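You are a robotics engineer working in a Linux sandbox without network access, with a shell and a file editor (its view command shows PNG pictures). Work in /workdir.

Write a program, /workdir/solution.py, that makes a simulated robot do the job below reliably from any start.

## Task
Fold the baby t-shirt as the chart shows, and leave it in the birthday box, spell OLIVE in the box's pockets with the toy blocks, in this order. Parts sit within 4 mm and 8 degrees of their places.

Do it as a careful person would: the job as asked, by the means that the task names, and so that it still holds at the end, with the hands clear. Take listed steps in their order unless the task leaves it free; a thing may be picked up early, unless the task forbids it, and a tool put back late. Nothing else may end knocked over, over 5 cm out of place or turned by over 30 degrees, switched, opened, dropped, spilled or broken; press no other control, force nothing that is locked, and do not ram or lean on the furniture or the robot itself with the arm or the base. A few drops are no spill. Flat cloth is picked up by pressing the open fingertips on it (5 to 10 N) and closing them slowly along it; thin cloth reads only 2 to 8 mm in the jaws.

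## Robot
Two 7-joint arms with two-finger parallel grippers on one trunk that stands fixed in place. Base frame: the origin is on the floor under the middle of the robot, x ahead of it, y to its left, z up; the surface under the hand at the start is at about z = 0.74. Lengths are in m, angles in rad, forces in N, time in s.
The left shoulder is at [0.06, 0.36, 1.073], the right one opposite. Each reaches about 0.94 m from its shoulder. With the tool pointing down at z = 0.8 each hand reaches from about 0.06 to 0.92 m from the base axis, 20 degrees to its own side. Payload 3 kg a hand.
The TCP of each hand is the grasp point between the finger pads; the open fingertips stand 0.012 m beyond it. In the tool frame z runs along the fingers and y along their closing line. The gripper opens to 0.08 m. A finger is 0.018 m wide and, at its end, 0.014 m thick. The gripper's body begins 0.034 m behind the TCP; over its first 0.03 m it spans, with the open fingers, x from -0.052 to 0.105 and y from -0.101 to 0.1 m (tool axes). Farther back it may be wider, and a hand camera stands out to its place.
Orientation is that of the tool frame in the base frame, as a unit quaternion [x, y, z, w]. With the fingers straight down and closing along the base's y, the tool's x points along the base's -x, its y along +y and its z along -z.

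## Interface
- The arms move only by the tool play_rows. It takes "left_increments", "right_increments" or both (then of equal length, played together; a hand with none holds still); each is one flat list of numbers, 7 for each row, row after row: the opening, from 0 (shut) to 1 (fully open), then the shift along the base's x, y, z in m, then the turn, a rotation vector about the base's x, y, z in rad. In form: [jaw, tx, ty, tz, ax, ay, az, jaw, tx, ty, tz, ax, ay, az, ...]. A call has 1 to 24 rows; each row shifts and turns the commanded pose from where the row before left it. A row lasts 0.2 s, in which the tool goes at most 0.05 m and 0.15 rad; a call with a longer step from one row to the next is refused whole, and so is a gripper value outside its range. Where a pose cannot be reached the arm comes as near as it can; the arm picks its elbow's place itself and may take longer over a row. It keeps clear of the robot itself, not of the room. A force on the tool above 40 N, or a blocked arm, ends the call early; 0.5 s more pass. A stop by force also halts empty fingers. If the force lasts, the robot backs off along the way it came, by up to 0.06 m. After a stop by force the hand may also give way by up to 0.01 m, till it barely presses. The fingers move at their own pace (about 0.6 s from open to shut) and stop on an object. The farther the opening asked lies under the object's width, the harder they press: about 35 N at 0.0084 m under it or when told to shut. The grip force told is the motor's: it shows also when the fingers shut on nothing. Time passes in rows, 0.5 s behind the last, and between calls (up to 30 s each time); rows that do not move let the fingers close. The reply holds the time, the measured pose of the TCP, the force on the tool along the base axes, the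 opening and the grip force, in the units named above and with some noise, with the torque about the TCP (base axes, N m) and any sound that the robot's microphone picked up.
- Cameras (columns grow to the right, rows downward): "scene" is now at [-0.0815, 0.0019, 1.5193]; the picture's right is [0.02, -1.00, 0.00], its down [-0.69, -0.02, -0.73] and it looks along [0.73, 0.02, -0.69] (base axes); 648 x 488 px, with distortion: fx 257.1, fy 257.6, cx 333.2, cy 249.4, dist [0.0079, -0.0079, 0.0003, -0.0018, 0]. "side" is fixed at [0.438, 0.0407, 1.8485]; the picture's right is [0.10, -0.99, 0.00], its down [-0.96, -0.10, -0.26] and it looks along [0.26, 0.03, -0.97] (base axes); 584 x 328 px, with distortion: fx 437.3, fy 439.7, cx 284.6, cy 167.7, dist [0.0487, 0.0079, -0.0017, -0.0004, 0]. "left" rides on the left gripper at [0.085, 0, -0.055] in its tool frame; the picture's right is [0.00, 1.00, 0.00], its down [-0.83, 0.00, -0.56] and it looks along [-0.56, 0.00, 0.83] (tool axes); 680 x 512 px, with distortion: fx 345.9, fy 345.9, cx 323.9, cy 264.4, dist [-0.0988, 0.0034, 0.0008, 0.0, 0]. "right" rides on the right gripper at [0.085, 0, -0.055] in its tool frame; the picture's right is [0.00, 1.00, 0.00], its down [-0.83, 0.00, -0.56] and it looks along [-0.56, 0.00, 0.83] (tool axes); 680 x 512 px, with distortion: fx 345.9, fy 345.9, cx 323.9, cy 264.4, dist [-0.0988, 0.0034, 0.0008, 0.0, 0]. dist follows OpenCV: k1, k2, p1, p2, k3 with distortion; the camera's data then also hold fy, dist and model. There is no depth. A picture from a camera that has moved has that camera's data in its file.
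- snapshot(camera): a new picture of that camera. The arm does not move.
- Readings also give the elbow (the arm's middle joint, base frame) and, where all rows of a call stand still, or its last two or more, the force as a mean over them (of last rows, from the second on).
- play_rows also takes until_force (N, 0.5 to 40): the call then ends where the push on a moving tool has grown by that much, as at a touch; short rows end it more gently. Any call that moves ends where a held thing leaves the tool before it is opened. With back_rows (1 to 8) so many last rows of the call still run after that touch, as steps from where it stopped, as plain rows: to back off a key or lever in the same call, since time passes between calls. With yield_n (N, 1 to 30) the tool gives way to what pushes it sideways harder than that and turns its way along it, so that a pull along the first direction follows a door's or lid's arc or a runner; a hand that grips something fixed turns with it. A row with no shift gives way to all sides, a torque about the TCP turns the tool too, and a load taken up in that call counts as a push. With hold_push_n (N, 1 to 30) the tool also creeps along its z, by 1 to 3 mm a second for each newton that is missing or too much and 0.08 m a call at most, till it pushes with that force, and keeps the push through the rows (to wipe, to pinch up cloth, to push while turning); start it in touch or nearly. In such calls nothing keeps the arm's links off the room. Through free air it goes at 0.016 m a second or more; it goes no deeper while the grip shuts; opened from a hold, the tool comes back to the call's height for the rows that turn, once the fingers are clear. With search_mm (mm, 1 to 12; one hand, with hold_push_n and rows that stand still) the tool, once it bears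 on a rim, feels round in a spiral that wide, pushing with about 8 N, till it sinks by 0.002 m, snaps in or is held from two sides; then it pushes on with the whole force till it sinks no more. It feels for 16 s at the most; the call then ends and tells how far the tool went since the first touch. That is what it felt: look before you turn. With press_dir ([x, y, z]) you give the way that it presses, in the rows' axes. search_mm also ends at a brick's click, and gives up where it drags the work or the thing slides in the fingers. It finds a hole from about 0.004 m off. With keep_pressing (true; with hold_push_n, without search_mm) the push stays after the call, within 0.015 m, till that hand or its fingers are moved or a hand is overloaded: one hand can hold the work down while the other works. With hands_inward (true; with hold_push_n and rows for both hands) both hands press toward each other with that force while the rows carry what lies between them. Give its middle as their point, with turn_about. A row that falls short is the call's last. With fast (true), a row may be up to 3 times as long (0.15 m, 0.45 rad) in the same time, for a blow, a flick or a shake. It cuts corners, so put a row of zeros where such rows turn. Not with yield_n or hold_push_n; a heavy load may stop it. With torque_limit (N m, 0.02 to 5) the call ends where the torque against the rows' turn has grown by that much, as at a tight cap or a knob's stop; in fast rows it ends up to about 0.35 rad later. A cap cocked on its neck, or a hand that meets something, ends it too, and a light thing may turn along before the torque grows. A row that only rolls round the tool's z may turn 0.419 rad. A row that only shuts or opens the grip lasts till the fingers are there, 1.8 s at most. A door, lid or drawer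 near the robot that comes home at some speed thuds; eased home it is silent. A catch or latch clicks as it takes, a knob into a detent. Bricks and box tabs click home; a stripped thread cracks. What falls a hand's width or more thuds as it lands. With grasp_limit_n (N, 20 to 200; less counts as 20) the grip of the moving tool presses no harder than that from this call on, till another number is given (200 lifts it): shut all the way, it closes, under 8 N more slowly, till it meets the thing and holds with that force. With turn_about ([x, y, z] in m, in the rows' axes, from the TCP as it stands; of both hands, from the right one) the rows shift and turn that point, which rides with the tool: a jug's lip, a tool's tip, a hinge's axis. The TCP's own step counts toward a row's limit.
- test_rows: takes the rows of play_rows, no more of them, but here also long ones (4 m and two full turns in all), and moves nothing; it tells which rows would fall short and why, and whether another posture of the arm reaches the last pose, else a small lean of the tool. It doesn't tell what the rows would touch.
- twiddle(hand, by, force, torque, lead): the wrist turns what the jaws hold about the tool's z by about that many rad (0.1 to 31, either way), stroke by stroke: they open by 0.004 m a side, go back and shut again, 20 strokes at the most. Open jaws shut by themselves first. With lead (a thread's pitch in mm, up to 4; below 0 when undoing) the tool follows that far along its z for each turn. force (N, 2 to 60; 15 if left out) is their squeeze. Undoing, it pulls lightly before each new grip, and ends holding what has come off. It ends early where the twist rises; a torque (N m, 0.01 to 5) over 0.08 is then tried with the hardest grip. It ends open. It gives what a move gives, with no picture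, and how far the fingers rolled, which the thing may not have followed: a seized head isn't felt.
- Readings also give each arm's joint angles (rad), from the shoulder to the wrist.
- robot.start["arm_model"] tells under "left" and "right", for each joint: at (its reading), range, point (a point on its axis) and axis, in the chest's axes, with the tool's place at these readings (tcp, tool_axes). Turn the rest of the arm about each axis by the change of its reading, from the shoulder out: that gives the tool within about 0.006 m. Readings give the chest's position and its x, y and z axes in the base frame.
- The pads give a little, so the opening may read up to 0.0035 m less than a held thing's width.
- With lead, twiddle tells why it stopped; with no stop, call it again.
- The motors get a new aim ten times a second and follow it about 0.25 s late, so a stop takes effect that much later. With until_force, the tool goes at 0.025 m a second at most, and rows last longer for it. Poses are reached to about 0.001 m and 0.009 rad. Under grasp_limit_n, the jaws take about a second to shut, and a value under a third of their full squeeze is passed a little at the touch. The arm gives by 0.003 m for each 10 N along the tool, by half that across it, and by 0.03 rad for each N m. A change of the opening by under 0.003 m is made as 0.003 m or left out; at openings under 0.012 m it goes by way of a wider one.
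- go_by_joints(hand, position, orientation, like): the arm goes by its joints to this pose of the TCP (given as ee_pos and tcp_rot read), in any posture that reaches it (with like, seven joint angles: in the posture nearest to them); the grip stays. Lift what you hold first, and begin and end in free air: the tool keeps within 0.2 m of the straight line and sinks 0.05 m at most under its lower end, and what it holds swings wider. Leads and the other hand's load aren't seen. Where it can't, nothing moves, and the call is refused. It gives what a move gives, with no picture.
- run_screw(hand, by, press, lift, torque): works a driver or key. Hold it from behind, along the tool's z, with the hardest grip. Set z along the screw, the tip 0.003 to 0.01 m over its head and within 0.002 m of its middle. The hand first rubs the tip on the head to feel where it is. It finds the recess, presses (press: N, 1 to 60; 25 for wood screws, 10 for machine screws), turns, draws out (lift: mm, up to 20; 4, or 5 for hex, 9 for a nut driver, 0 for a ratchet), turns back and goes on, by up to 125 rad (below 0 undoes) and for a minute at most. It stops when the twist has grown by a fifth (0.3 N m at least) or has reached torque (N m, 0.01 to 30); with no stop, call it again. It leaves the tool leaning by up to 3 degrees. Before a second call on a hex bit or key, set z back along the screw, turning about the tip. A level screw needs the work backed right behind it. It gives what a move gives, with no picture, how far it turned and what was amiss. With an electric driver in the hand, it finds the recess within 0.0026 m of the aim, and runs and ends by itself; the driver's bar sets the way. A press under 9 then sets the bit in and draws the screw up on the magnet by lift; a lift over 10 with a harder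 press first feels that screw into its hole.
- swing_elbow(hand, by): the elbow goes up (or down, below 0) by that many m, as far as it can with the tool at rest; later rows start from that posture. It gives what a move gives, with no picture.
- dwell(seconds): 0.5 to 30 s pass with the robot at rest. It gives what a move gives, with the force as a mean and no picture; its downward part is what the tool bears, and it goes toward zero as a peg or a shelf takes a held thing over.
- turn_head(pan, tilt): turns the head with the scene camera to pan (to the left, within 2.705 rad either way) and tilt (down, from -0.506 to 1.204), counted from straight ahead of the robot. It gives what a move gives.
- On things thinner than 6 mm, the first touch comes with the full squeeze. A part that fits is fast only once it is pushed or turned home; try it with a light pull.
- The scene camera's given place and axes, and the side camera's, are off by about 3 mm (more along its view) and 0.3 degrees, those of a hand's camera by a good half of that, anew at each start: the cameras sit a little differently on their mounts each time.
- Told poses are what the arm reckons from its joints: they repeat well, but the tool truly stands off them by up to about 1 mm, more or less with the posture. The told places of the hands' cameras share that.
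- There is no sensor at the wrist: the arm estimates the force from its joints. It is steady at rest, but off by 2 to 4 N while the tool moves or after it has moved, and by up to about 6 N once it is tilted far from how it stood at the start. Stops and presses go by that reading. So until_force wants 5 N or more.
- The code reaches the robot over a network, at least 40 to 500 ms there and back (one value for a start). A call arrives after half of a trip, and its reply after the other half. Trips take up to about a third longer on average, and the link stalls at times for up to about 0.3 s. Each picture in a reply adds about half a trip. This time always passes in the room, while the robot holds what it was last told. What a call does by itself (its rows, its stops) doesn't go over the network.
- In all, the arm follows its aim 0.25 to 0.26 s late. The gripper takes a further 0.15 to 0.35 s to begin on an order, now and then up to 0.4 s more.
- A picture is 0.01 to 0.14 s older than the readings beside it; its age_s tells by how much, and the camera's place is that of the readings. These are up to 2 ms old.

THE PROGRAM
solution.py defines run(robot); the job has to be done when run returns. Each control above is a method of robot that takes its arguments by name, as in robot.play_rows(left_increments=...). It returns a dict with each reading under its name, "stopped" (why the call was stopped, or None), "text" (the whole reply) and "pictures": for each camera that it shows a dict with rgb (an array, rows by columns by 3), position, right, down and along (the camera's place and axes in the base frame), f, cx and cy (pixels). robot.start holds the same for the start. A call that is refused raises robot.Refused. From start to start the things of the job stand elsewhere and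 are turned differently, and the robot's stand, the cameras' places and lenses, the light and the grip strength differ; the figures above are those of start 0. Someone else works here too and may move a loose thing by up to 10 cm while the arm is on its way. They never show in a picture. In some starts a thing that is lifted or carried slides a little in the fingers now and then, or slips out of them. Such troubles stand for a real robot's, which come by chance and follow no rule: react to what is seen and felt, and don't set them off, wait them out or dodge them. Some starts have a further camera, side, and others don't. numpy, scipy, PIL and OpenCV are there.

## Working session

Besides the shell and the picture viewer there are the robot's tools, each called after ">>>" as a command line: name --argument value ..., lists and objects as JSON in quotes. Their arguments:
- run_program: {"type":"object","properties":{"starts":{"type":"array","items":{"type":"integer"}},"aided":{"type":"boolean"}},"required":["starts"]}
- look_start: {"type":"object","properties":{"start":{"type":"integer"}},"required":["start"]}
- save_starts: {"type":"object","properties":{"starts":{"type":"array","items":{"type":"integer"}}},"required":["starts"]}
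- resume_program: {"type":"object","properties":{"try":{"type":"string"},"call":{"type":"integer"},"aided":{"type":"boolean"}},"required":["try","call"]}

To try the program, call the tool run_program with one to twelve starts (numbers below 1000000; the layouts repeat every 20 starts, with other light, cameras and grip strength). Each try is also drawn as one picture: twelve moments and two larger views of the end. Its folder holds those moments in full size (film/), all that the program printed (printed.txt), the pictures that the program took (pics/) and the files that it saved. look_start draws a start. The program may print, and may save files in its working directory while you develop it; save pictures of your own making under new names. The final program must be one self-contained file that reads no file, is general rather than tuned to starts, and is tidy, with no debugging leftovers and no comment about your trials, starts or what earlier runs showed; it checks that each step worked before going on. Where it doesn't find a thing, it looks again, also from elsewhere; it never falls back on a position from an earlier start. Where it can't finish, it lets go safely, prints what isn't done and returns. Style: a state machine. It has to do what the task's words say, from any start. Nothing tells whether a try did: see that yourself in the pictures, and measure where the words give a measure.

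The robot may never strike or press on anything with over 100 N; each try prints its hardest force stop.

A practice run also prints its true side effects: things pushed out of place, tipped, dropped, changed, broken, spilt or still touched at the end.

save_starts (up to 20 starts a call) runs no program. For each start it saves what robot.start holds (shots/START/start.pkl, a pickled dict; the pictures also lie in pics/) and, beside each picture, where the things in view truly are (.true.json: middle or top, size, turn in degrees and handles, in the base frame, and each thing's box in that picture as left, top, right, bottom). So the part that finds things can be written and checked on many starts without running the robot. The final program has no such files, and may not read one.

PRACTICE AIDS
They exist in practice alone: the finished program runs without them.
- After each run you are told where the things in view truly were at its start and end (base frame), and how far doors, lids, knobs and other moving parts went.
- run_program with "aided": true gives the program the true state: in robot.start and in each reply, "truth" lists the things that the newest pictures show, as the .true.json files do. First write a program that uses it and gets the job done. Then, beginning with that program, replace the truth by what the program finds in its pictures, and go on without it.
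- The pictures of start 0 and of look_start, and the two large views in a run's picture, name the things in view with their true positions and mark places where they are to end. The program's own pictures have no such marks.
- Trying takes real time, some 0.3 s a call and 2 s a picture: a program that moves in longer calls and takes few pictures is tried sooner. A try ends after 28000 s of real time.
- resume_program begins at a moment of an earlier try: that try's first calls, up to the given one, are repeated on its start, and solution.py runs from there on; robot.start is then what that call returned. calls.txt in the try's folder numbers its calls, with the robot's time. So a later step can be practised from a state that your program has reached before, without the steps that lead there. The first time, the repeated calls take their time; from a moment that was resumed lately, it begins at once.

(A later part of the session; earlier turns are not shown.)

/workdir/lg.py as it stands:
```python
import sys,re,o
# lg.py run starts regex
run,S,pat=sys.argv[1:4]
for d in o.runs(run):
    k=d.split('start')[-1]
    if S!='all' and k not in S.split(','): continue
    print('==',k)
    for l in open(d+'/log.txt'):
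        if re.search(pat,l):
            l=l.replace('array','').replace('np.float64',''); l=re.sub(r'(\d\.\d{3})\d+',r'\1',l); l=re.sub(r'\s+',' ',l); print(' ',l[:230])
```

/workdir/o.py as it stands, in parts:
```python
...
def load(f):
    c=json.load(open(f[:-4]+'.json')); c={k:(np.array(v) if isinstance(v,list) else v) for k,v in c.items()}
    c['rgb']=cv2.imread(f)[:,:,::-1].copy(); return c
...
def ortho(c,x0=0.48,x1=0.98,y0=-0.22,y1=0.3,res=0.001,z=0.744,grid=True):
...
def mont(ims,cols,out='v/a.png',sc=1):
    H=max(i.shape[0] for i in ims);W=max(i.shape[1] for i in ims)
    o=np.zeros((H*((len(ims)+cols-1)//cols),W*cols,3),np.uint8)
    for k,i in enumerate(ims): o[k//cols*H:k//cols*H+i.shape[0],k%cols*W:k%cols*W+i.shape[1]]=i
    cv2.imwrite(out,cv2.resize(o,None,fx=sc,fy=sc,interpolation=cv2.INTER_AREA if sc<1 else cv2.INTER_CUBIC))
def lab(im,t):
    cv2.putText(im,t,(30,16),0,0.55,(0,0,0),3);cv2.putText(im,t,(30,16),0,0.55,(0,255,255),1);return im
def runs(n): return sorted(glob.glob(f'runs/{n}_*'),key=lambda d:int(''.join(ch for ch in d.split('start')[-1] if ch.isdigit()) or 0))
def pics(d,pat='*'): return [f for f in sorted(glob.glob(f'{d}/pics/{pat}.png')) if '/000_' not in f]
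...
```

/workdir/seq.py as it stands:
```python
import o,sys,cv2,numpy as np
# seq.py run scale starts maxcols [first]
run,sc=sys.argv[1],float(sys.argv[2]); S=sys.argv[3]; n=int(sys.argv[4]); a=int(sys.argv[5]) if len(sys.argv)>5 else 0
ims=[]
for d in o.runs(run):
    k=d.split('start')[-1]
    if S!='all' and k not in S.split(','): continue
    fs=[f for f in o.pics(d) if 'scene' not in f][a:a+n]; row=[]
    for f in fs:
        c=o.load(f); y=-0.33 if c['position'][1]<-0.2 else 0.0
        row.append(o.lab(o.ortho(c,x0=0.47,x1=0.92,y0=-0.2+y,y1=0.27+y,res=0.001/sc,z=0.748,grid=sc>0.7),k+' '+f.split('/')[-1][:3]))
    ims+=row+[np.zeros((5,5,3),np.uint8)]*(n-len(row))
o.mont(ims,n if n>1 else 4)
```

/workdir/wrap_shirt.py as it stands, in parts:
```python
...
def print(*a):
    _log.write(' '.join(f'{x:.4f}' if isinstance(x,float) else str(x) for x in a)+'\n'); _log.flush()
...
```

View /workdir/v/a.png

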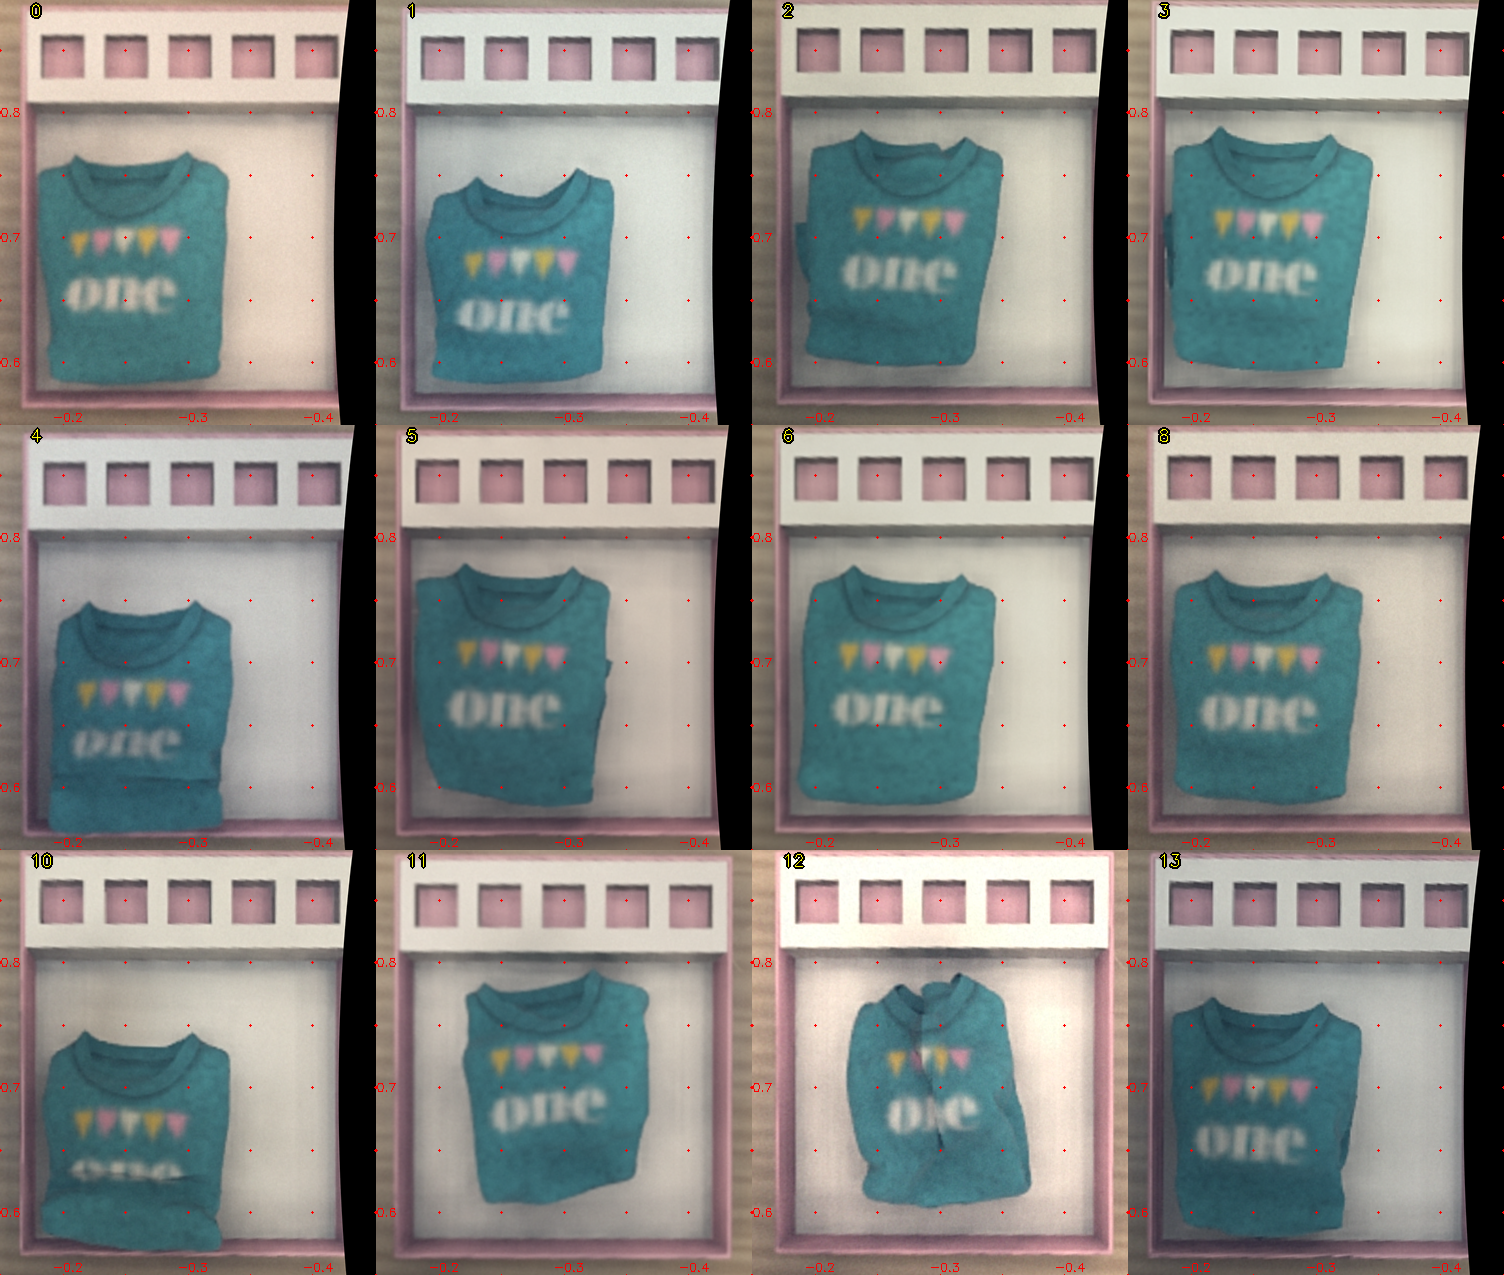

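```bash
cd /workdir && python3 lg.py 018 0,1,2,3,4,5,6,8,10,9,49 '^    (flat|side)' | cut -c1-120; python3 seq.py 018 0.55 0,1,2,3,5,6,8,10 6 1
```

```text
== 0
   flat [0.592 0.211 ] 100.714 0.604 far [0.158 0.199 0.143 0.130 0.110 0.105] 
   flat [0.616 0.215] 102.343 0.705 far [0.150 0.196 0.133 0.123 0.105 0.095] 
   flat [0.619 0.219] 101.450 0.877 far [0.145 0.194 0.133 0.128 0.119 0.107] 
   flat [0.630 0.241] 93.187 0.928 far [0.160 0.196 0.135 0.131 0.127 0.123] 
   side [0.188 0.115] [0.076 0.071] 
   flat [0.629 0.239] 96.259 0.890 far [0.058 0.058 0.057 0.057 0.052 0.05 ] 
   flat [0.716 0.241] 91.543 0.967 far [0.068 0.068 0.063 0.061 0.060 0.058] 
   side [0.191 0.112] [0.089 0.088 ] 
== 1
   flat [0.597 0.210] 95.192 0.662 far [0.159 0.201 0.137 0.127 0.117 0.124 ] 
   flat [0.614 0.232] 95.792 0.719 far [0.166 0.200 0.139 0.133 0.124 0.120] 
   flat [0.622 0.239] 94.340 0.756 far [0.162 0.201 0.138 0.131 0.122 0.116] 
   flat [0.623 0.243] 94.787 0.881 far [0.158 0.197 0.135 0.133 0.126 0.122] 
   side [0.189 0.114] [0.076 0.071] 
   flat [0.616 0.240] 99.749 0.873 far [0.073 0.069 0.067 0.065 0.061 0.058] 
   flat [0.715 0.241] 93.974 0.961 far [0.082 0.080 0.073 0.071 0.069 0.063 ] 
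   side [0.194 0.116 ] [0.077 0.088 ] 
== 2
   flat [0.596 0.220] 101.215 0.672 far [0.158 0.196 0.14 0.132 0.117 0.104] 
   flat [0.622 0.228 ] 100.628 0.831 far [0.150 0.195 0.135 0.127 0.115 0.107] 
   flat [0.627 0.235] 99.473 0.909 far [0.147 0.193 0.133 0.129 0.120 0.111] 
   flat [0.626 0.252] 96.577 0.937 far [0.146 0.192 0.138 0.133 0.127 0.121] 
   side [0.184 0.113] [0.076 0.071] 
   flat [0.632 0.251] 96.689 0.881 far [0.066 0.062 0.060 0.061 0.056 0.055] 
   flat [0.715 0.253] 93.771 0.954 far [0.078 0.074 0.070 0.067 0.064 0.057] 
   side [0.190 0.115] [0.083 0.088 ] 
== 3
   flat [0.590 0.203] 102.445 0.666 far [0.157 0.196 0.138 0.131 0.123 0.109] 
   flat [0.611 0.229] 100.463 1.000 far [0.152 0.199 0.133 0.129 0.126 0.126] 
   side [0.191 0.118] [0.076 0.071] 
   flat [0.616 0.231] 99.891 0.899 far [0.054 0.060 0.065 0.068 0.069 0.070] 
   flat [0.719 0.233] 92.763 0.949 far [0.061 0.067 0.070 0.071 0.072 0.074] 
   side [0.197 0.116] [0.091 0.077] 
== 4
   flat [0.603 0.207] 100.908 0.809 far [0.154 0.195 0.136 0.130 0.127 0.125] 
   flat [0.650 0.243] 92.665 0.995 far [0.155 0.193 0.134 0.132 0.130 0.129 ] 
   side [0.185 0.120] [0.076 0.075] 
   flat [0.656 0.242] 91.847 1.000 far [0.070 0.069 0.072 0.074 0.075 0.072] 
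   flat [0.713 0.240] 95.731 0.980 far [0.084 0.083 0.082 0.083 0.082 0.077] 
   side [0.189 0.117] [0.074 0.074] 
== 5
   flat [0.596 0.216] 101.318 0.673 far [0.160 0.196 0.137 0.130 0.117 0.109] 
   flat [0.637 0.243] 97.618 0.768 far [0.157 0.201 0.133 0.125 0.118 0.114] 
   flat [0.642 0.243] 95.648 0.899 far [0.153 0.196 0.134 0.127 0.124 0.118] 
   side [0.188 0.110] [0.076 0.071] 
   flat [0.640 0.244] 99.230 0.925 far [0.068 0.068 0.065 0.064 0.059 0.053] 
   flat [0.721 0.249] 91.143 0.929 far [0.077 0.078 0.074 0.071 0.068 0.061] 
   side [0.192 0.11 ] [0.079 0.088 ] 
== 6
   flat [0.590 0.218] 104.566 0.777 far [0.147 0.195 0.136 0.131 0.125 0.125 ] 
   flat [0.634 0.254] 88.334 0.891 far [0.151 0.190 0.140 0.134 0.128 0.124] 
   side [0.182 0.116] [0.074 0.075] 
   flat [0.636 0.253] 85.520 0.599 far [0.065 0.068 0.072 0.077 0.08 0.085] 
   flat [0.722 0.254] 96.002 0.895 far [0.068 0.071 0.068 0.070 0.072 0.071] 
   side [0.198 0.117] [0.086 0.080] 
== 8
   flat [0.604 0.215] 96.684 0.761 far [0.158 0.197 0.138 0.131 0.123 0.122] 
   flat [0.616 0.234] 101.226 0.939 far [0.155 0.197 0.135 0.130 0.123 0.116] 
   flat [0.631 0.251 ] 93.178 0.943 far [0.154 0.194 0.135 0.132 0.126 0.126] 
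   side [0.186 0.118] [0.076 0.071] 
   flat [0.634 0.248] 94.423 0.731 far [0.060 0.060 0.059 0.060 0.060 0.059] 
   flat [0.726 0.249] 92.616 0.882 far [0.067 0.066 0.064 0.064 0.063 0.062] 
   side [0.199 0.115] [0.091 0.088 ] 
== 9
   flat [0.569 0.040] 105.627 0.902 far [0.146 0.200 0.133 0.128 0.126 0.127] 
   side [0.192 0.119] [0.076 0.071] 
   flat [0.574 0.041] 106.306 0.687 far [0.066 0.065 0.064 0.064 0.060 0.057] 
   flat [0.723 0.040] 93.082 0.898 far [0.078 0.077 0.075 0.072 0.065 0.065 ] 
   side [0.191 0.116] [0.080 0.087] 
== 10
   flat [0.590 0.215] 101.636 0.677 far [0.155 0.198 0.139 0.132 0.119 0.107] 
   flat [0.608 0.225 ] 101.187 0.726 far [0.156 0.203 0.135 0.128 0.12 0.116] 
   flat [0.615 0.231] 97.235 0.883 far [0.160 0.201 0.135 0.128 0.126 0.123] 
   side [0.193 0.115] [0.076 0.071] 
   flat [0.609 0.228 ] 102.860 0.802 far [0.062 0.062 0.059 0.055 0.048 0.048] 
   flat [0.721 0.230] 93.652 0.887 far [0.071 0.072 0.064 0.059 0.052 0.047 ] 
   side [0.192 0.108] [0.085 0.088 ] 
== 49
   flat [0.564 0.020] 104.013 0.766 far [0.152 0.196 0.136 0.129 0.127 0.127] 
   flat [0.575 0.052] 96.483 0.667 far [0.153 0.194 0.136 0.132 0.127 0.124] 
   flat [0.578 0.052] 96.603 0.683 far [0.159 0.195 0.135 0.131 0.125 0.126] 
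   flat [0.576 0.047 ] 93.287 0.646 far [0.157 0.198 0.135 0.131 0.126 0.122] 
   flat [0.579 0.056] 95.559 0.677 far [0.150 0.196 0.132 0.129 0.127 0.125] 
   flat [0.569 0.050] 96.451 0.672 far [0.154 0.195 0.133 0.130 0.127 0.124] 
   flat [0.571 0.052] 96.637 0.667 far [0.154 0.195 0.132 0.129 0.127 0.124] 
   flat [0.581 0.048] 94.669 0.724 far [0.162 0.194 0.134 0.131 0.126 0.124] 
   side [0.186 0.116 ] [0.076 0.071] 
   flat [0.573 0.038] 89.994 0.211 far [0.082 0.083 0.090 0.094 0.096 0.097] 
   flat [0.748 0.049 ] 89.609 0.746 far [0.071 0.074 0.071 0.075 0.077 0.079] 
   side [0.198 0.118] [0.083 0.072] 
```

View /workdir/v/a.png

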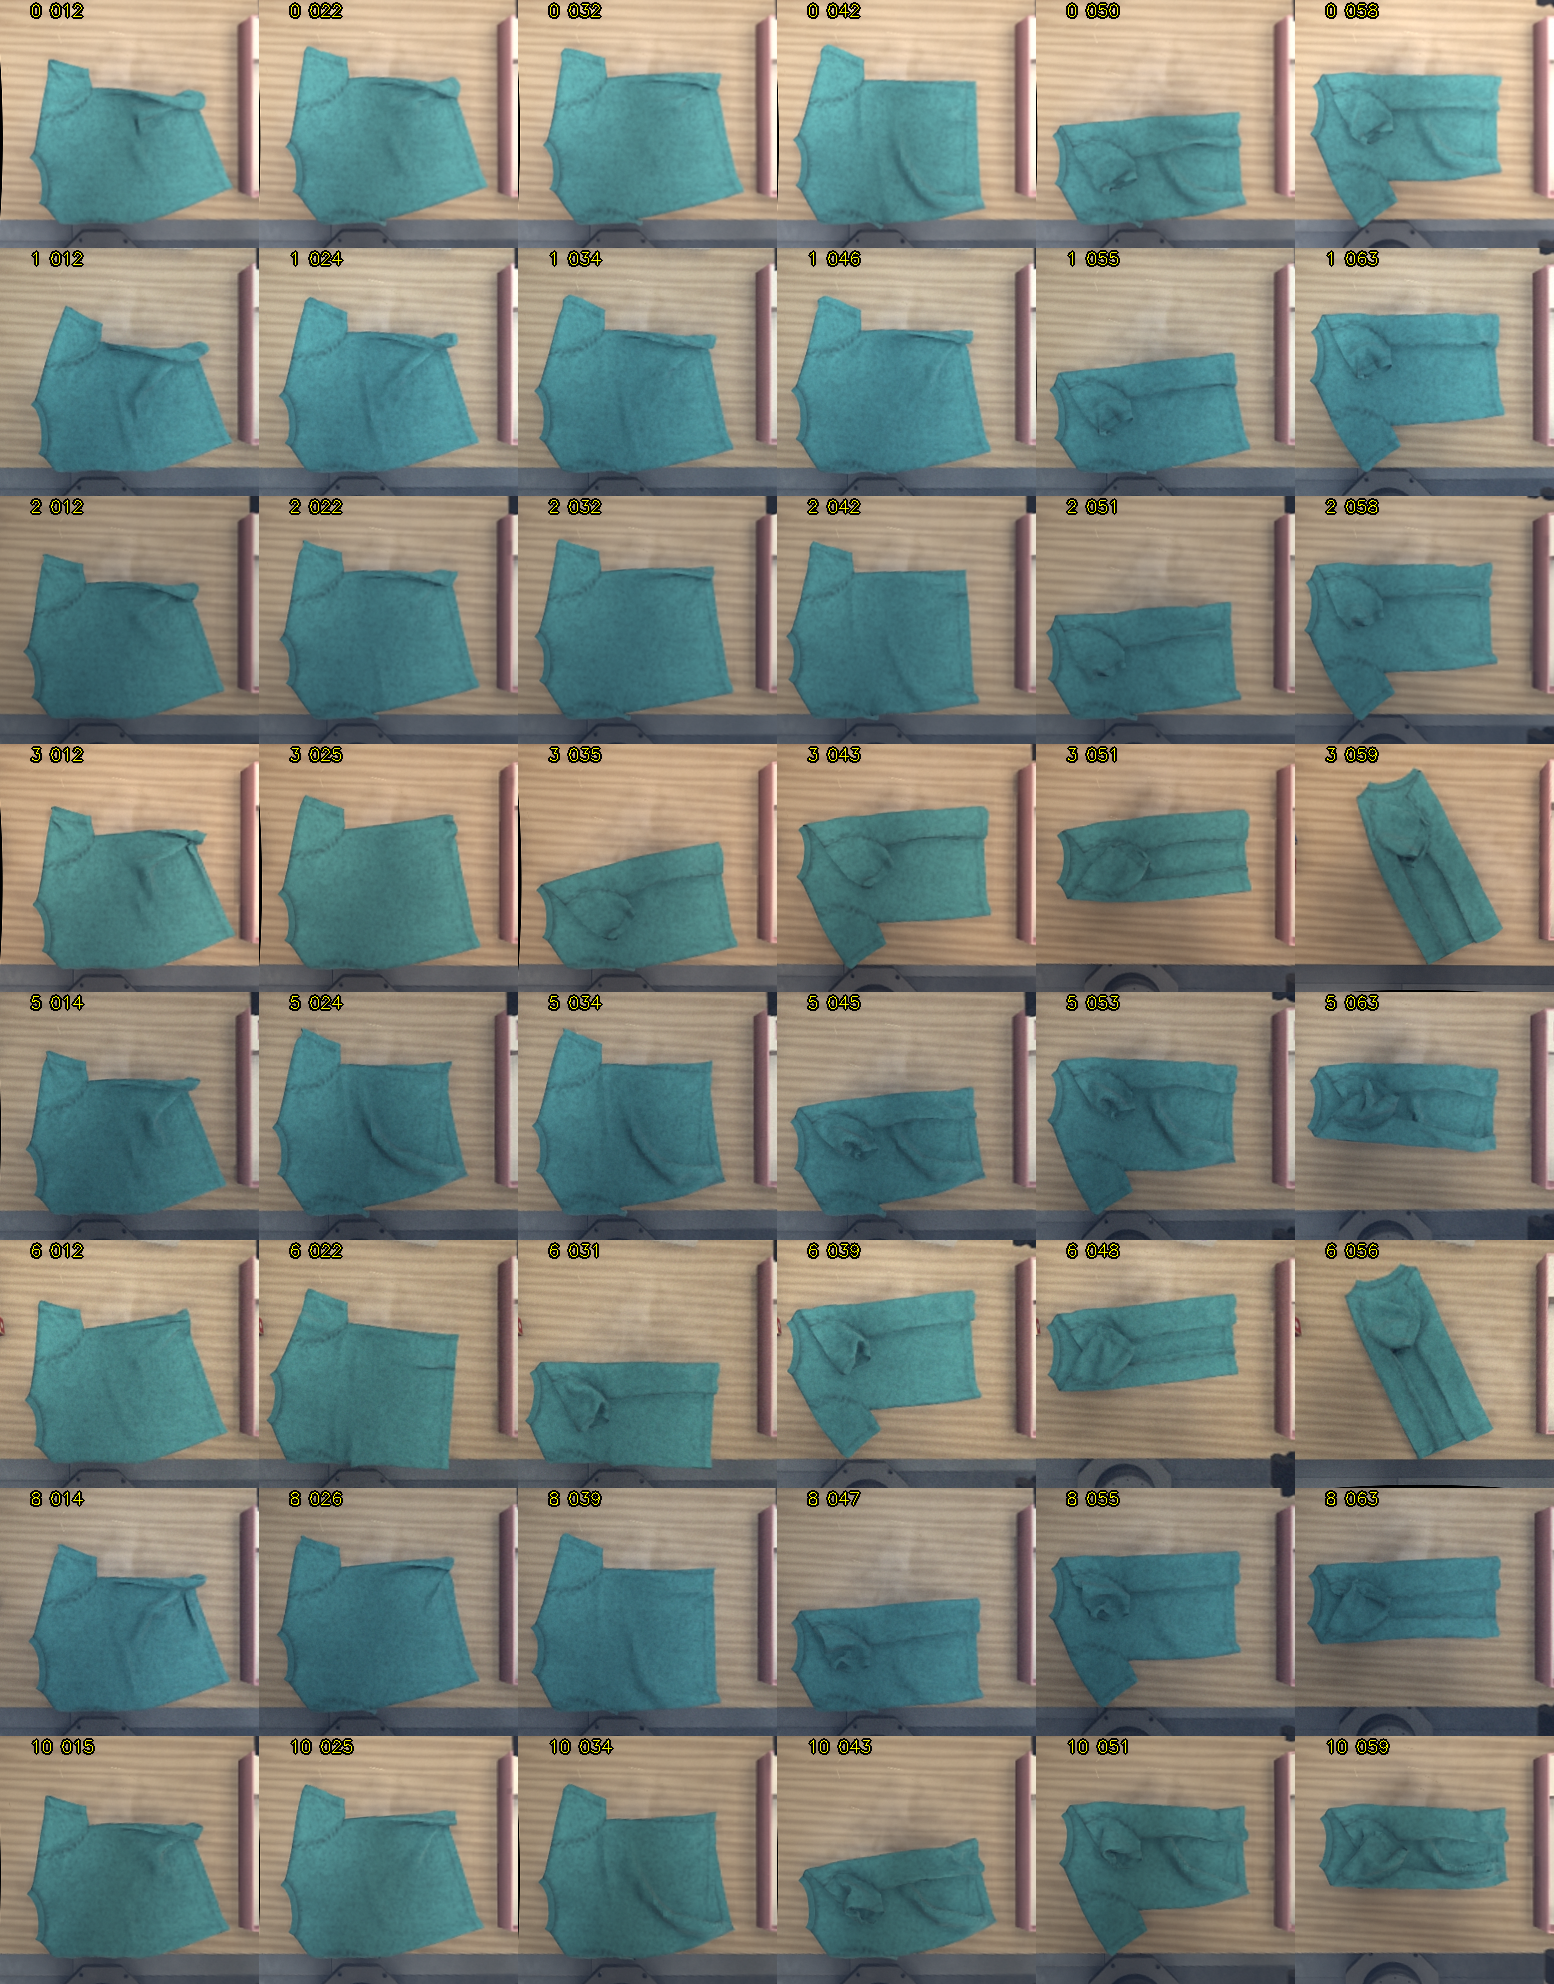

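```bash
cd /workdir && cat exp016.py | cut -c1-260; python3 lg.py 016 all '^(exp|    flat|flat|respread|re)' | cut -c1-170 | head -70
```

```text
V={0:dict(TIDY=[('s',0.762,0.0,-0.325,0),('s',0.760,0.0,-0.325,0)]),
   1:dict(TIDY=[('s',0.760,0.0,-0.328,1),('s',0.760,0.0,-0.28,1)]),
   2:dict(TIDY=[('w',0.7605,0.4,-0.305,1),('w',0.759,0.4,-0.305,1)]),
   3:dict(TIDY=[('w',0.762,0.4,-0.305,0),('w',0.7605,0.4,-0.305,0)]),
   4:dict(TIDY=[('s',0.7605,0.5,-0.322,1),('s',0.759,0.5,-0.322,1)]),
   5:dict(TIDY=[('r',0.008,0.006),('s',0.7605,0.0,-0.325,0)]),
   6:dict(TIDY=[('w',0.7605,0.4,-0.305,0),('r',0.008,0.008)]),
   8:dict(SPREAD=(0.28,0.10,0.10),LAY_OUT=0.3,TIDY=[('w',0.7605,0.4,-0.305,0),('w',0.7605,0.4,-0.305,0)]),
   10:dict(SPREAD=(0.295,0.07,0.06),LAY_OUT=0.3,TIDY=[('w',0.7605,0.8,-0.29,0),('w',0.759,0.8,-0.29,0)]),
   11:dict(SPREAD=(0.26,0.07,0.06),LAY_OUT=0.3,TIDY=[('s',0.7605,0.0,-0.325,0),('s',0.759,0.0,-0.325,0)]),
   12:dict(HEM_GRIP=(0.012,0.012),TIDY=[('w',0.7595,0.4,-0.305,0),('w',0.7595,0.4,-0.305,0)]),
   13:dict(HEM_GRIP=(0.016,0.02),TIDY=[('w',0.764,0.4,-0.305,0),('w',0.761,0.4,-0.305,0)])}
def run(robot):
    k=sid(robot); t0=time.time(); print('exp',k,V[k])
    try:
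        arms=Arms(Spy(robot)); room=Room(arms); print(room.heap,room.edge)
        job=FoldShirt(arms,room); job.STOP=1; job.__dict__.update(V[k]); job.run(job.spread)
    except Exception: print(traceback.format_exc())
    print('real',time.time()-t0)
== 0
  exp 0 {'TIDY': [('s', 0.762, 0.0, -0.325, 0), ('s', 0.76, 0.0, -0.325, 0)]} 
   flat [0.606 0.205] 95.333 0.817 [0.576 0.211] 108.295 1.000 
   flat [0.606 0.206] 94.912 0.817 [0.583 0.211] 106.840 1.000 
   flat [0.606 0.205] 95.054 0.817 [0.584 0.210] 106.797 1.000 
  real 432.079 
== 1
  exp 1 {'TIDY': [('s', 0.76, 0.0, -0.328, 1), ('s', 0.76, 0.0, -0.28, 1)]} 
   flat [0.590 0.206] 102.257 0.883 [0.558 0.211] 112.575 1.000 
   flat [0.591 0.206] 102.050 0.883 [0.559 0.210] 113.171 1.000 
   flat [0.591 0.206] 102.173 0.883 [0.559 0.211] 113.080 1.000 
  real 385.534 
== 2
  exp 2 {'TIDY': [('w', 0.760, 0.4, -0.305, 1), ('w', 0.759, 0.4, -0.305, 1)]} 
   flat [0.603 0.212] 96.373 0.845 [0.576 0.217] 109.194 1.000 
   flat [0.601 0.210] 97.338 0.789 [0.575 0.217] 112.470 1.000 
   flat [0.601 0.21 ] 97.728 0.789 [0.573 0.216] 114.377 1.000 
  real 372.318 
== 3
  exp 3 {'TIDY': [('w', 0.762, 0.4, -0.305, 0), ('w', 0.760, 0.4, -0.305, 0)]} 
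   flat [0.587 0.199] 103.782 0.845 [0.556 0.204] 113.517 1.000 
   flat [0.587 0.197] 104.689 0.827 [0.565 0.198] 116.431 1.000 
   flat [0.587 0.198 ] 104.666 0.827 [0.564 0.199] 117.512 1.000 
  real 287.436 
== 4
  exp 4 {'TIDY': [('s', 0.760, 0.5, -0.322, 1), ('s', 0.759, 0.5, -0.322, 1)]} 
   flat [0.606 0.209] 102.436 0.902 [0.578 0.211] 110.408 1.000 
   flat [0.604 0.208] 103.146 0.902 [0.569 0.214] 118.497 1.000 
   flat [0.569 0.153] 128.014 0.808 [0.544 0.152] 150.151 1.000 
  real 454.724 
== 5
  exp 5 {'TIDY': [('r', 0.008, 0.006), ('s', 0.760, 0.0, -0.325, 0)]} 
   flat [0.602 0.207] 97.408 0.827 [0.573 0.211] 109.724 1.000 
   flat [0.603 0.233 ] 101.347 0.845 [0.596 0.237] 104.408 1.000 
   flat [0.603 0.233] 101.471 0.827 [0.593 0.236] 105.758 1.000 
  real 568.081 
== 6
  exp 6 {'TIDY': [('w', 0.760, 0.4, -0.305, 0), ('r', 0.008, 0.008)]} 
   flat [0.593 0.215] 103.636 0.845 [0.579 0.231] 108.751 1.000 
   flat [0.600 0.198] 115.755 0.888 [0.592 0.215] 122.482 0.852 
   flat [0.610 0.239] 92.027 0.911 [0.623 0.241] 90.322 0.655 
  real 466.659 
== 8
  exp 8 {'SPREAD': (0.28, 0.1, 0.1), 'LAY_OUT': 0.3, 'TIDY': [('w', 0.760, 0.4, -0.305, 0), ('w', 0.760, 0.4, -0.305, 0)]} 
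   flat [0.633 0.224 ] 84.519 0.827 [0.593 0.233] 103.205 1.000 
   flat [0.628 0.198] 109.762 0.652 [0.625 0.207] 124.720 1.000 
   flat [0.627 0.198] 109.886 0.669 [0.624 0.207] 124.649 1.000 
  real 354.979 
== 10
  exp 10 {'SPREAD': (0.295, 0.07, 0.06), 'LAY_OUT': 0.3, 'TIDY': [('w', 0.760, 0.8, -0.29, 0), ('w', 0.759, 0.8, -0.29, 0)]} 
   flat [0.633 0.199] 87.732 0.648 [0.612 0.207] 105.499 1.000 
   flat [0.636 0.184] 99.009 0.546 [0.669 0.207] 114.182 1.000 
   flat [0.637 0.184] 100.113 0.513 [0.672 0.208] 113.661 1.000 
  real 376.021 
== 11
  exp 11 {'SPREAD': (0.26, 0.07, 0.06), 'LAY_OUT': 0.3, 'TIDY': [('s', 0.760, 0.0, -0.325, 0), ('s', 0.759, 0.0, -0.325, 0)]} 
   flat [0.610 0.208] 101.881 0.921 [0.585 0.222] 111.321 1.000 
   flat [0.611 0.208] 101.619 0.921 [0.592 0.222] 109.982 1.000 
   flat [0.611 0.208] 101.729 0.921 [0.595 0.222] 109.796 1.000 
  real 344.345 
== 12
  exp 12 {'HEM_GRIP': (0.012, 0.012), 'TIDY': [('w', 0.759, 0.4, -0.305, 0), ('w', 0.759, 0.4, -0.305, 0)]} 
   flat [0.588 0.208] 104.168 0.874 [0.569 0.213] 109.822 1.000 
   flat [0.589 0.208] 104.557 0.874 [0.576 0.209] 111.736 1.000 
   flat [0.588 0.207] 104.919 0.874 [0.578 0.209] 112.305 1.000 
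  real 297.926 
== 13
  exp 13 {'HEM_GRIP': (0.016, 0.02), 'TIDY': [('w', 0.764, 0.4, -0.305, 0), ('w', 0.761, 0.4, -0.305, 0)]} 
   flat [0.588 0.215] 104.591 0.874 [0.416 0.089] 172.566 0.885 
   flat [0.591 0.268] 112.487 0.836 [0.451 0.071] 192.602 0.721 
```

```bash
cd /workdir && python3 lg.py 018 29 '^    (flat|side|pinch)' | cut -c1-200 | head -12; cat > seq9.py <<'E'
import o,sys,cv2,numpy as np,re
run,sc=sys.argv[1],float(sys.argv[2]); S=sys.argv[3]; n=int(sys.argv[4]); a=int(sys.argv[5]) if len(sys.argv)>5 else 0
ims=[]
for d in o.runs(run):
    k=d.split('start')[-1]
    if S!='all' and k not in S.split(','): continue
    fs=[f for f in o.pics(d) if 'scene' not in f][a:a+n]; row=[]
    for f in fs:
        c=o.load(f); y=-0.2*(int(k)%20==9)
        row.append(o.lab(o.ortho(c,x0=0.47,x1=0.92,y0=-0.2+y,y1=0.32+y,res=0.001/sc,z=0.744,grid=sc>0.7),k+' '+f.split('/')[-1][:3]))
    ims+=row+[np.zeros((5,5,3),np.uint8)]*(n-len(row))
o.mont(ims,n if n>1 else 4)
E
python3 seq9.py 018 0.75 9,29,49 5 1
```

```text
== 29
   pinch {'left': (([ 0.695, -0.040, 0.756, -89.593, -0.117, 10.300]), 0.001, 40.7), 'right': (([ 0.740, -0.192, 0.758, 89.756 , -0.020, -9.735]), 0.003, 9.4)} 
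   flat [0.579 0.039] 95.834 0.620 far [0.164 0.197 0.138 0.129 0.118 0.119] 
   pinch {'left': (([ 0.788, -0.028 , 0.758, -90.081, -7.302, 14.306]), 0.001, 40.5), 'right': (([ 0.714, -0.279, 0.755, 89.837, 0.309, -10.389]), 0.002, 39.8)} 
   flat [0.568 0.051] 100.240 0.761 far [0.159 0.198 0.137 0.131 0.124 0.119] 
   pinch {'left': (([ 0.781, 0.003 , 0.755, -90. , -1.460, 10.388]), 0.001, 39.8), 'right': (([ 0.736, -0.251, 0.758 , 89.756 , -0.021, -10.058]), 0.002, 39.9)} 
   flat [0.576 0.051] 95.863 0.829 far [0.157 0.196 0.136 0.130 0.125 0.120] 
   side [0.188 0.112] [0.076 0.071] 
   pinch {'left': (([ 0.773, -0.029, 0.755, -83.906, -7.093, 3.601]), 0.0, 31.0), 'right': (([ 0.719, -0.258, 0.757, 95.914, 0.008, -0.161]), 0.004, 11.0)} 
   flat [0.580 0.049] 96.152 0.829 far [0.159 0.198 0.135 0.129 0.126 0.117] 
   side [0.190 0.108] [0.076 0.071] 
   pinch {'left': (([ 0.780, -0.029, 0.756, -83.572, -8.874, 4.700]), 0.0, 30.8), 'right': (([ 0.722, -0.258, 0.755, 96. , 0.085, -0.076]), 0.002, 40.3)} 
```

View /workdir/v/a.png

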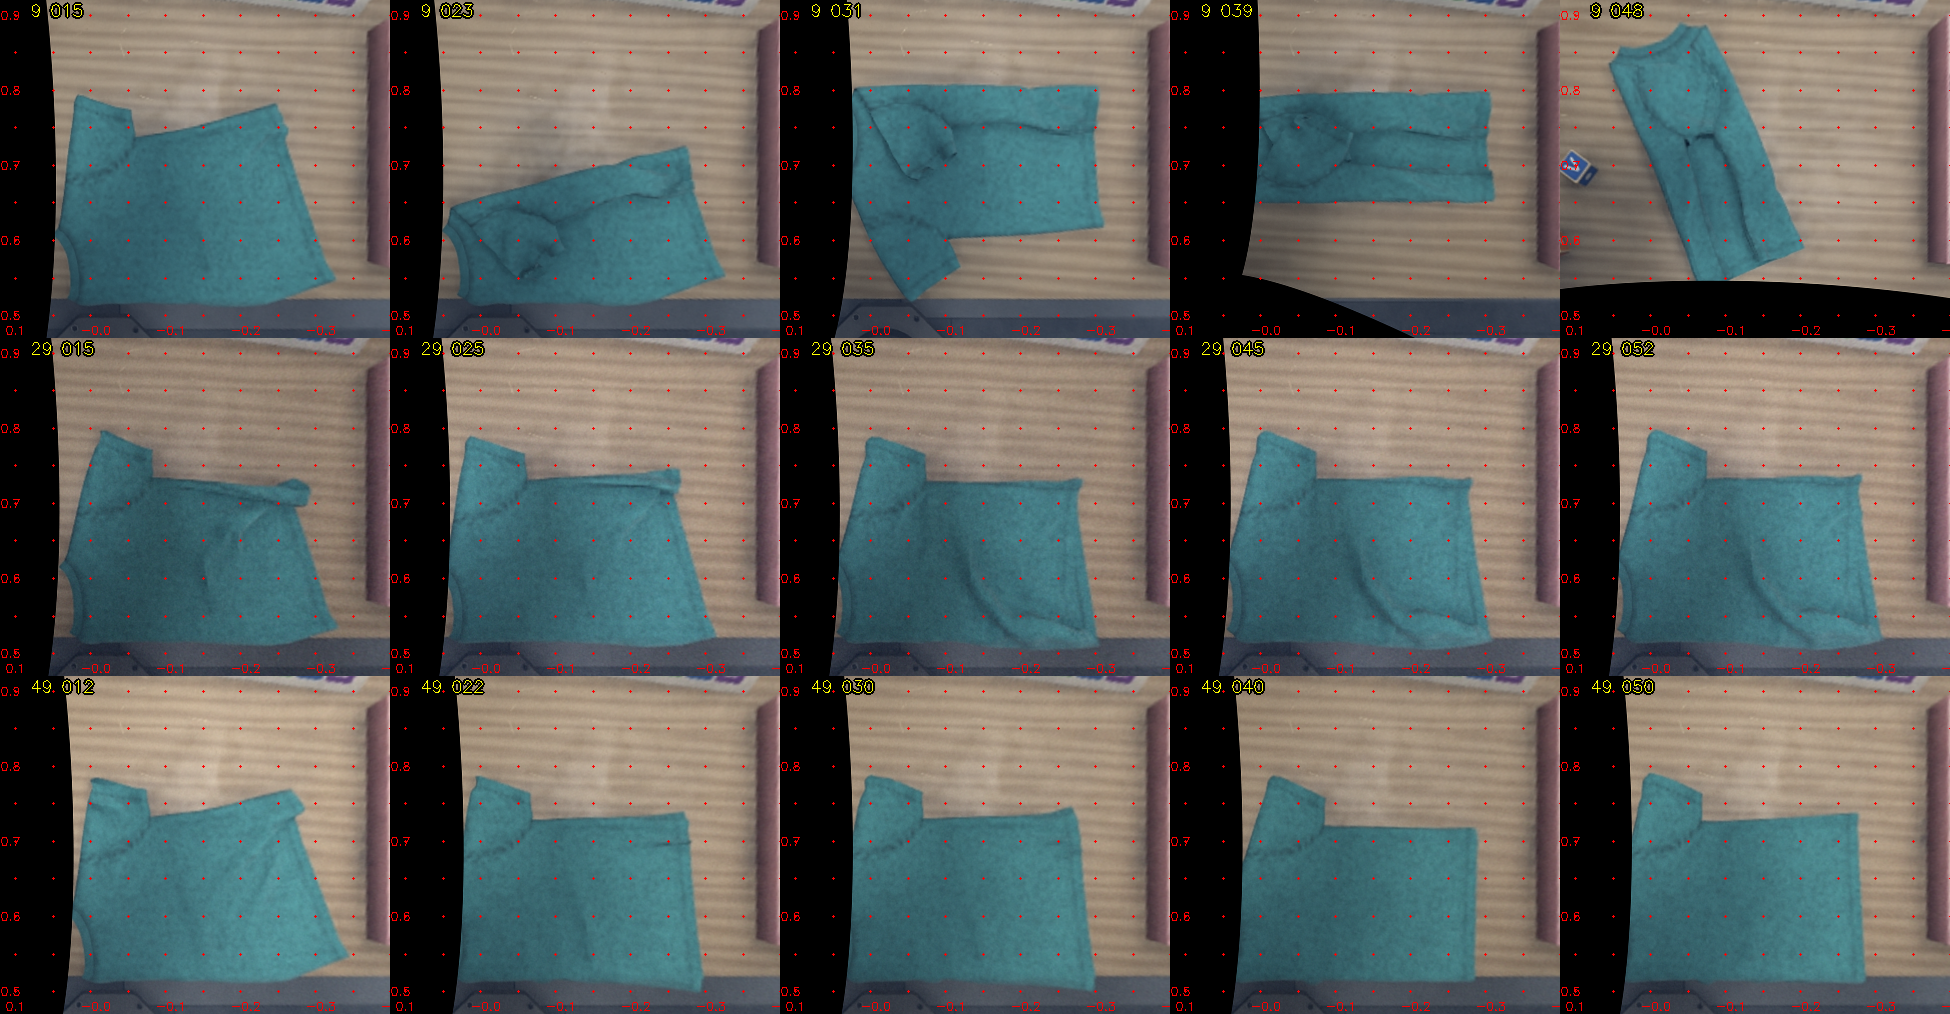

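```bash
cd /workdir && python3 - <<'E'
import o,re,numpy as np
for d in o.runs('018'):
    L=open(d+'/log.txt').read().split('\n'); print(L[0][:110])
    last=None
    for i,l in enumerate(L):
        if 'draw_in' in l: break
        if l.startswith('    pinch'):
            g=re.findall(r'array\(\[([^\]]*)\]\), ([0-9.]+)',l); P=[np.array([float(x) for x in a.split(',')]) for a,b in g]
            if len(P)==2: last=(P,[b for a,b in g],corn)
        if 'own_corners' in l:
            t=eval(l.split('truth')[1]); corn=np.array(t['own_corners'])
            if last:
                P,w,c=last; u=(np.array(t['neck'])[:2]); 
                print('   grips %.3f'%np.linalg.norm(P[0][:2]-P[1][:2]),w,'hemgrip-corner',((P[1][:2]-c[0,:2])*1000).round(),'slv',((P[0][:2]-c[3,:2])*1000).round(),'-> hem %.3f far %.3f'%(np.linalg.norm(corn[0,:2]-corn[1,:2]),np.linalg.norm(corn[0,:2]-corn[3,:2])),'top',t['top_z'],'open',t['lies_open'], 'z0',corn[0,2],corn[1,2]); last=None
E
```

```text
exp 0 {}
   grips 0.158 ['0.0018', '0.003'] hemgrip-corner [1. 5.] slv [ -8. -13.] -> hem 0.158 far 0.283 top 0.764 open 0.82 z0 0.748 0.742
   grips 0.264 ['0.0023', '0.0035'] hemgrip-corner [21.  1.] slv [  3. -14.] -> hem 0.171 far 0.287 top 0.764 open 0.88 z0 0.757 0.747
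   grips 0.255 ['0.002', '0.0034'] hemgrip-corner [29.  7.] slv [ -0. -17.] -> hem 0.196 far 0.285 top 0.764 open 0.89 z0 0.764 0.752
   grips 0.268 ['0.0024', '0.0022'] hemgrip-corner [13. -2.] slv [ -1. -16.] -> hem 0.212 far 0.285 top 0.768 open 0.91 z0 0.744 0.757
exp 1 {'RESPREAD': (0.26, 0.08, 0.075, 0.3)}
   grips 0.158 ['0.0015', '0.004'] hemgrip-corner [-0.  6.] slv [ -8. -12.] -> hem 0.180 far 0.256 top 0.765 open 0.8 z0 0.747 0.742
   grips 0.246 ['0.0021', '0.0042'] hemgrip-corner [ 2. -5.] slv [  0. -15.] -> hem 0.185 far 0.276 top 0.768 open 0.86 z0 0.751 0.746
   grips 0.259 ['0.0023', '0.0036'] hemgrip-corner [11. -2.] slv [ -4. -16.] -> hem 0.184 far 0.283 top 0.763 open 0.88 z0 0.756 0.751
   grips 0.260 ['0.0019', '0.0046'] hemgrip-corner [16.  1.] slv [ -0. -19.] -> hem 0.203 far 0.285 top 0.761 open 0.9 z0 0.759 0.752
exp 2 {'RESPREAD': (0.28, 0.07, 0.06, 0.3), 'SLEEVE_SHIFT': 0.0}
   grips 0.159 ['0.0018', '0.0035'] hemgrip-corner [1. 5.] slv [ -8. -12.] -> hem 0.176 far 0.271 top 0.765 open 0.84 z0 0.761 0.742
   grips 0.266 ['0.0018', '0.0046'] hemgrip-corner [20. -8.] slv [ 5. -9.] -> hem 0.187 far 0.274 top 0.76 open 0.89 z0 0.754 0.751
   grips 0.264 ['0.0018', '0.0038'] hemgrip-corner [20. -5.] slv [  5. -12.] -> hem 0.216 far 0.288 top 0.761 open 0.92 z0 0.761 0.751
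   grips 0.265 ['0.0018', '0.0021'] hemgrip-corner [5. 4.] slv [  4. -20.] -> hem 0.231 far 0.289 top 0.763 open 0.91 z0 0.746 0.758
exp 3 {'SLEEVE_SHIFT': 0.024}
   grips 0.158 ['0.0015', '0.0042'] hemgrip-corner [-1.  4.] slv [ -5. -13.] -> hem 0.180 far 0.264 top 0.773 open 0.84 z0 0.767 0.744
   grips 0.262 ['0.0023', '0.003'] hemgrip-corner [  9. -10.] slv [  7. -12.] -> hem 0.241 far 0.274 top 0.756 open 0.92 z0 0.75 0.751
exp 4 {'RESPREAD': (0.27, 0.07, 0.06, 0.32), 'FAR_LINES': (0.076, 0.075)}
   grips 0.159 ['0.002', '0.0027'] hemgrip-corner [3. 6.] slv [ -5. -11.] -> hem 0.221 far 0.263 top 0.761 open 0.87 z0 0.751 0.745
   grips 0.249 ['0.002', '0.002'] hemgrip-corner [-5.  7.] slv [ 9. -9.] -> hem 0.256 far 0.276 top 0.755 open 0.94 z0 0.746 0.751
exp 5 {'RESPREAD': (0.265, 0.07, 0.07, 0.32), 'SLEEVE_SHIFT': 0.02}
   grips 0.159 ['0.0018', '0.0055'] hemgrip-corner [0. 5.] slv [ -5. -10.] -> hem 0.186 far 0.270 top 0.768 open 0.85 z0 0.751 0.743
   grips 0.264 ['0.0026', '0.0031'] hemgrip-corner [13. -2.] slv [ 6. -8.] -> hem 0.184 far 0.274 top 0.775 open 0.91 z0 0.747 0.751
   grips 0.261 ['0.0018', '0.0031'] hemgrip-corner [10.  7.] slv [ 7. -6.] -> hem 0.194 far 0.274 top 0.772 open 0.91 z0 0.749 0.751
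exp 6 {'RESPREAD': (0.27, 0.08, 0.08, 0.3), 'FAR_LINES': (0.074, 0.075)}
   grips 0.157 ['0.0016', '0.0031'] hemgrip-corner [0. 4.] slv [ -7. -14.] -> hem 0.225 far 0.269 top 0.76 open 0.87 z0 0.759 0.742
   grips 0.248 ['0.0021', '0.0018'] hemgrip-corner [2. 4.] slv [  4. -18.] -> hem 0.240 far 0.288 top 0.759 open 0.9 z0 0.746 0.737
exp 8 {'SLEEVE_SHIFT': 0.0, 'FOLD_INSET': 0.002}
   grips 0.159 ['0.0019', '0.0044'] hemgrip-corner [-1.  4.] slv [ -7. -12.] -> hem 0.184 far 0.261 top 0.769 open 0.84 z0 0.75 0.745
   grips 0.253 ['0.0022', '0.0048'] hemgrip-corner [ 7. -3.] slv [  5. -11.] -> hem 0.216 far 0.273 top 0.761 open 0.91 z0 0.758 0.752
   grips 0.259 ['0.0022', '0.003'] hemgrip-corner [4. 3.] slv [  8. -12.] -> hem 0.235 far 0.287 top 0.761 open 0.91 z0 0.746 0.755
exp 9 {}
   grips 0.160 ['0.0014', '0.0035'] hemgrip-corner [0. 1.] slv [ -5. -14.] -> hem 0.243 far 0.267 top 0.755 open 0.86 z0 0.75 0.749
exp 10 {'RESPREAD': (0.26, 0.07, 0.06, 0.3), 'END_LEAN': 25}
   grips 0.157 ['0.0017', '0.0038'] hemgrip-corner [1. 4.] slv [ -7. -14.] -> hem 0.175 far 0.284 top 0.766 open 0.85 z0 0.761 0.747
   grips 0.270 ['0.0023', '0.003'] hemgrip-corner [17. -4.] slv [  2. -15.] -> hem 0.202 far 0.281 top 0.764 open 0.89 z0 0.757 0.748
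   grips 0.256 ['0.0019', '0.0028'] hemgrip-corner [10.  6.] slv [  1. -18.] -> hem 0.192 far 0.285 top 0.774 open 0.89 z0 0.745 0.752
exp 29 {'FOLD_INSET': 0.0, 'FOLD_OPENING': 0.25}
   grips 0.158 ['0.0016', '0.0038'] hemgrip-corner [2. 6.] slv [ -7. -12.] -> hem 0.166 far 0.274 top 0.763 open 0.78 z0 0.761 0.747
   grips 0.262 ['0.0013', '0.0029'] hemgrip-corner [18. -2.] slv [  4. -10.] -> hem 0.209 far 0.285 top 0.764 open 0.81 z0 0.756 0.747
   grips 0.259 ['0.0016', '0.0026'] hemgrip-corner [11.  9.] slv [  1. -16.] -> hem 0.201 far 0.290 top 0.771 open 0.81 z0 0.747 0.752
   grips 0.235 ['0.0', '0.0042'] hemgrip-corner [ 0. 19.] slv [ -9. -34.] -> hem 0.197 far 0.286 top 0.771 open 0.83 z0 0.754 0.754
   grips 0.237 ['0.0', '0.0029'] hemgrip-corner [ 2. 16.] slv [ -9. -32.] -> hem 0.202 far 0.285 top 0.771 open 0.83 z0 0.751 0.754
   grips 0.236 ['0.0', '0.0029'] hemgrip-corner [-1. 17.] slv [ -9. -32.] -> hem 0.200 far 0.285 top 0.771 open 0.84 z0 0.751 0.753
   grips 0.235 ['0.0', '0.0032'] hemgrip-corner [ 0. 17.] slv [ -8. -32.] -> hem 0.202 far 0.285 top 0.771 open 0.86 z0 0.751 0.752
   grips 0.238 ['0.0', '0.0029'] hemgrip-corner [-0. 18.] slv [ -8. -29.] -> hem 0.203 far 0.285 top 0.771 open 0.86 z0 0.753 0.752
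   grips 0.236 ['0.0', '0.0035'] hemgrip-corner [-1. 17.] slv [ -9. -31.] -> hem 0.202 far 0.286 top 0.771 open 0.87 z0 0.752 0.751
   grips 0.234 ['0.0', '0.0029'] hemgrip-corner [ 1. 18.] slv [-11. -32.] -> hem 0.201 far 0.285 top 0.771 open 0.88 z0 0.753 0.751
   grips 0.235 ['0.0', '0.0029'] hemgrip-corner [-0. 17.] slv [-10. -32.] -> hem 0.198 far 0.286 top 0.771 open 0.88 z0 0.751 0.75
exp 49 {'FOLD_INSET': 0.01, 'FOLD_OPENING': 0.3, 'END_LEAN': 30}
   grips 0.158 ['0.0019', '0.003'] hemgrip-corner [2. 5.] slv [ -6. -13.] -> hem 0.231 far 0.258 top 0.759 open 0.82 z0 0.75 0.746
   grips 0.246 ['0.0022', '0.0026'] hemgrip-corner [-11.   3.] slv [  4. -10.] -> hem 0.234 far 0.276 top 0.754 open 0.81 z0 0.747 0.729
   grips 0.259 ['0.0019', '0.0'] hemgrip-corner [-4.  6.] slv [  5. -14.] -> hem 0.239 far 0.281 top 0.753 open 0.82 z0 0.746 0.732
   grips 0.255 ['0.0022', '0.0019'] hemgrip-corner [-5.  9.] slv [ -1. -19.] -> hem 0.201 far 0.280 top 0.754 open 0.77 z0 0.748 0.687
   grips 0.263 ['0.0022', '0.0026'] hemgrip-corner [-11.   5.] slv [ -3. -16.] -> hem 0.230 far 0.283 top 0.754 open 0.81 z0 0.743 0.711
   grips 0.264 ['0.0019', '0.003'] hemgrip-corner [-11.   2.] slv [  1. -19.] -> hem 0.222 far 0.287 top 0.753 open 0.8 z0 0.742 0.705
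   grips 0.266 ['0.0019', '0.003'] hemgrip-corner [-13.   4.] slv [ -2. -20.] -> hem 0.229 far 0.285 top 0.751 open 0.81 z0 0.742 0.71
   grips 0.264 ['0.0022', '0.003'] hemgrip-corner [-11.   5.] slv [  0. -18.] -> hem 0.220 far 0.283 top 0.754 open 0.82 z0 0.742 0.706
```

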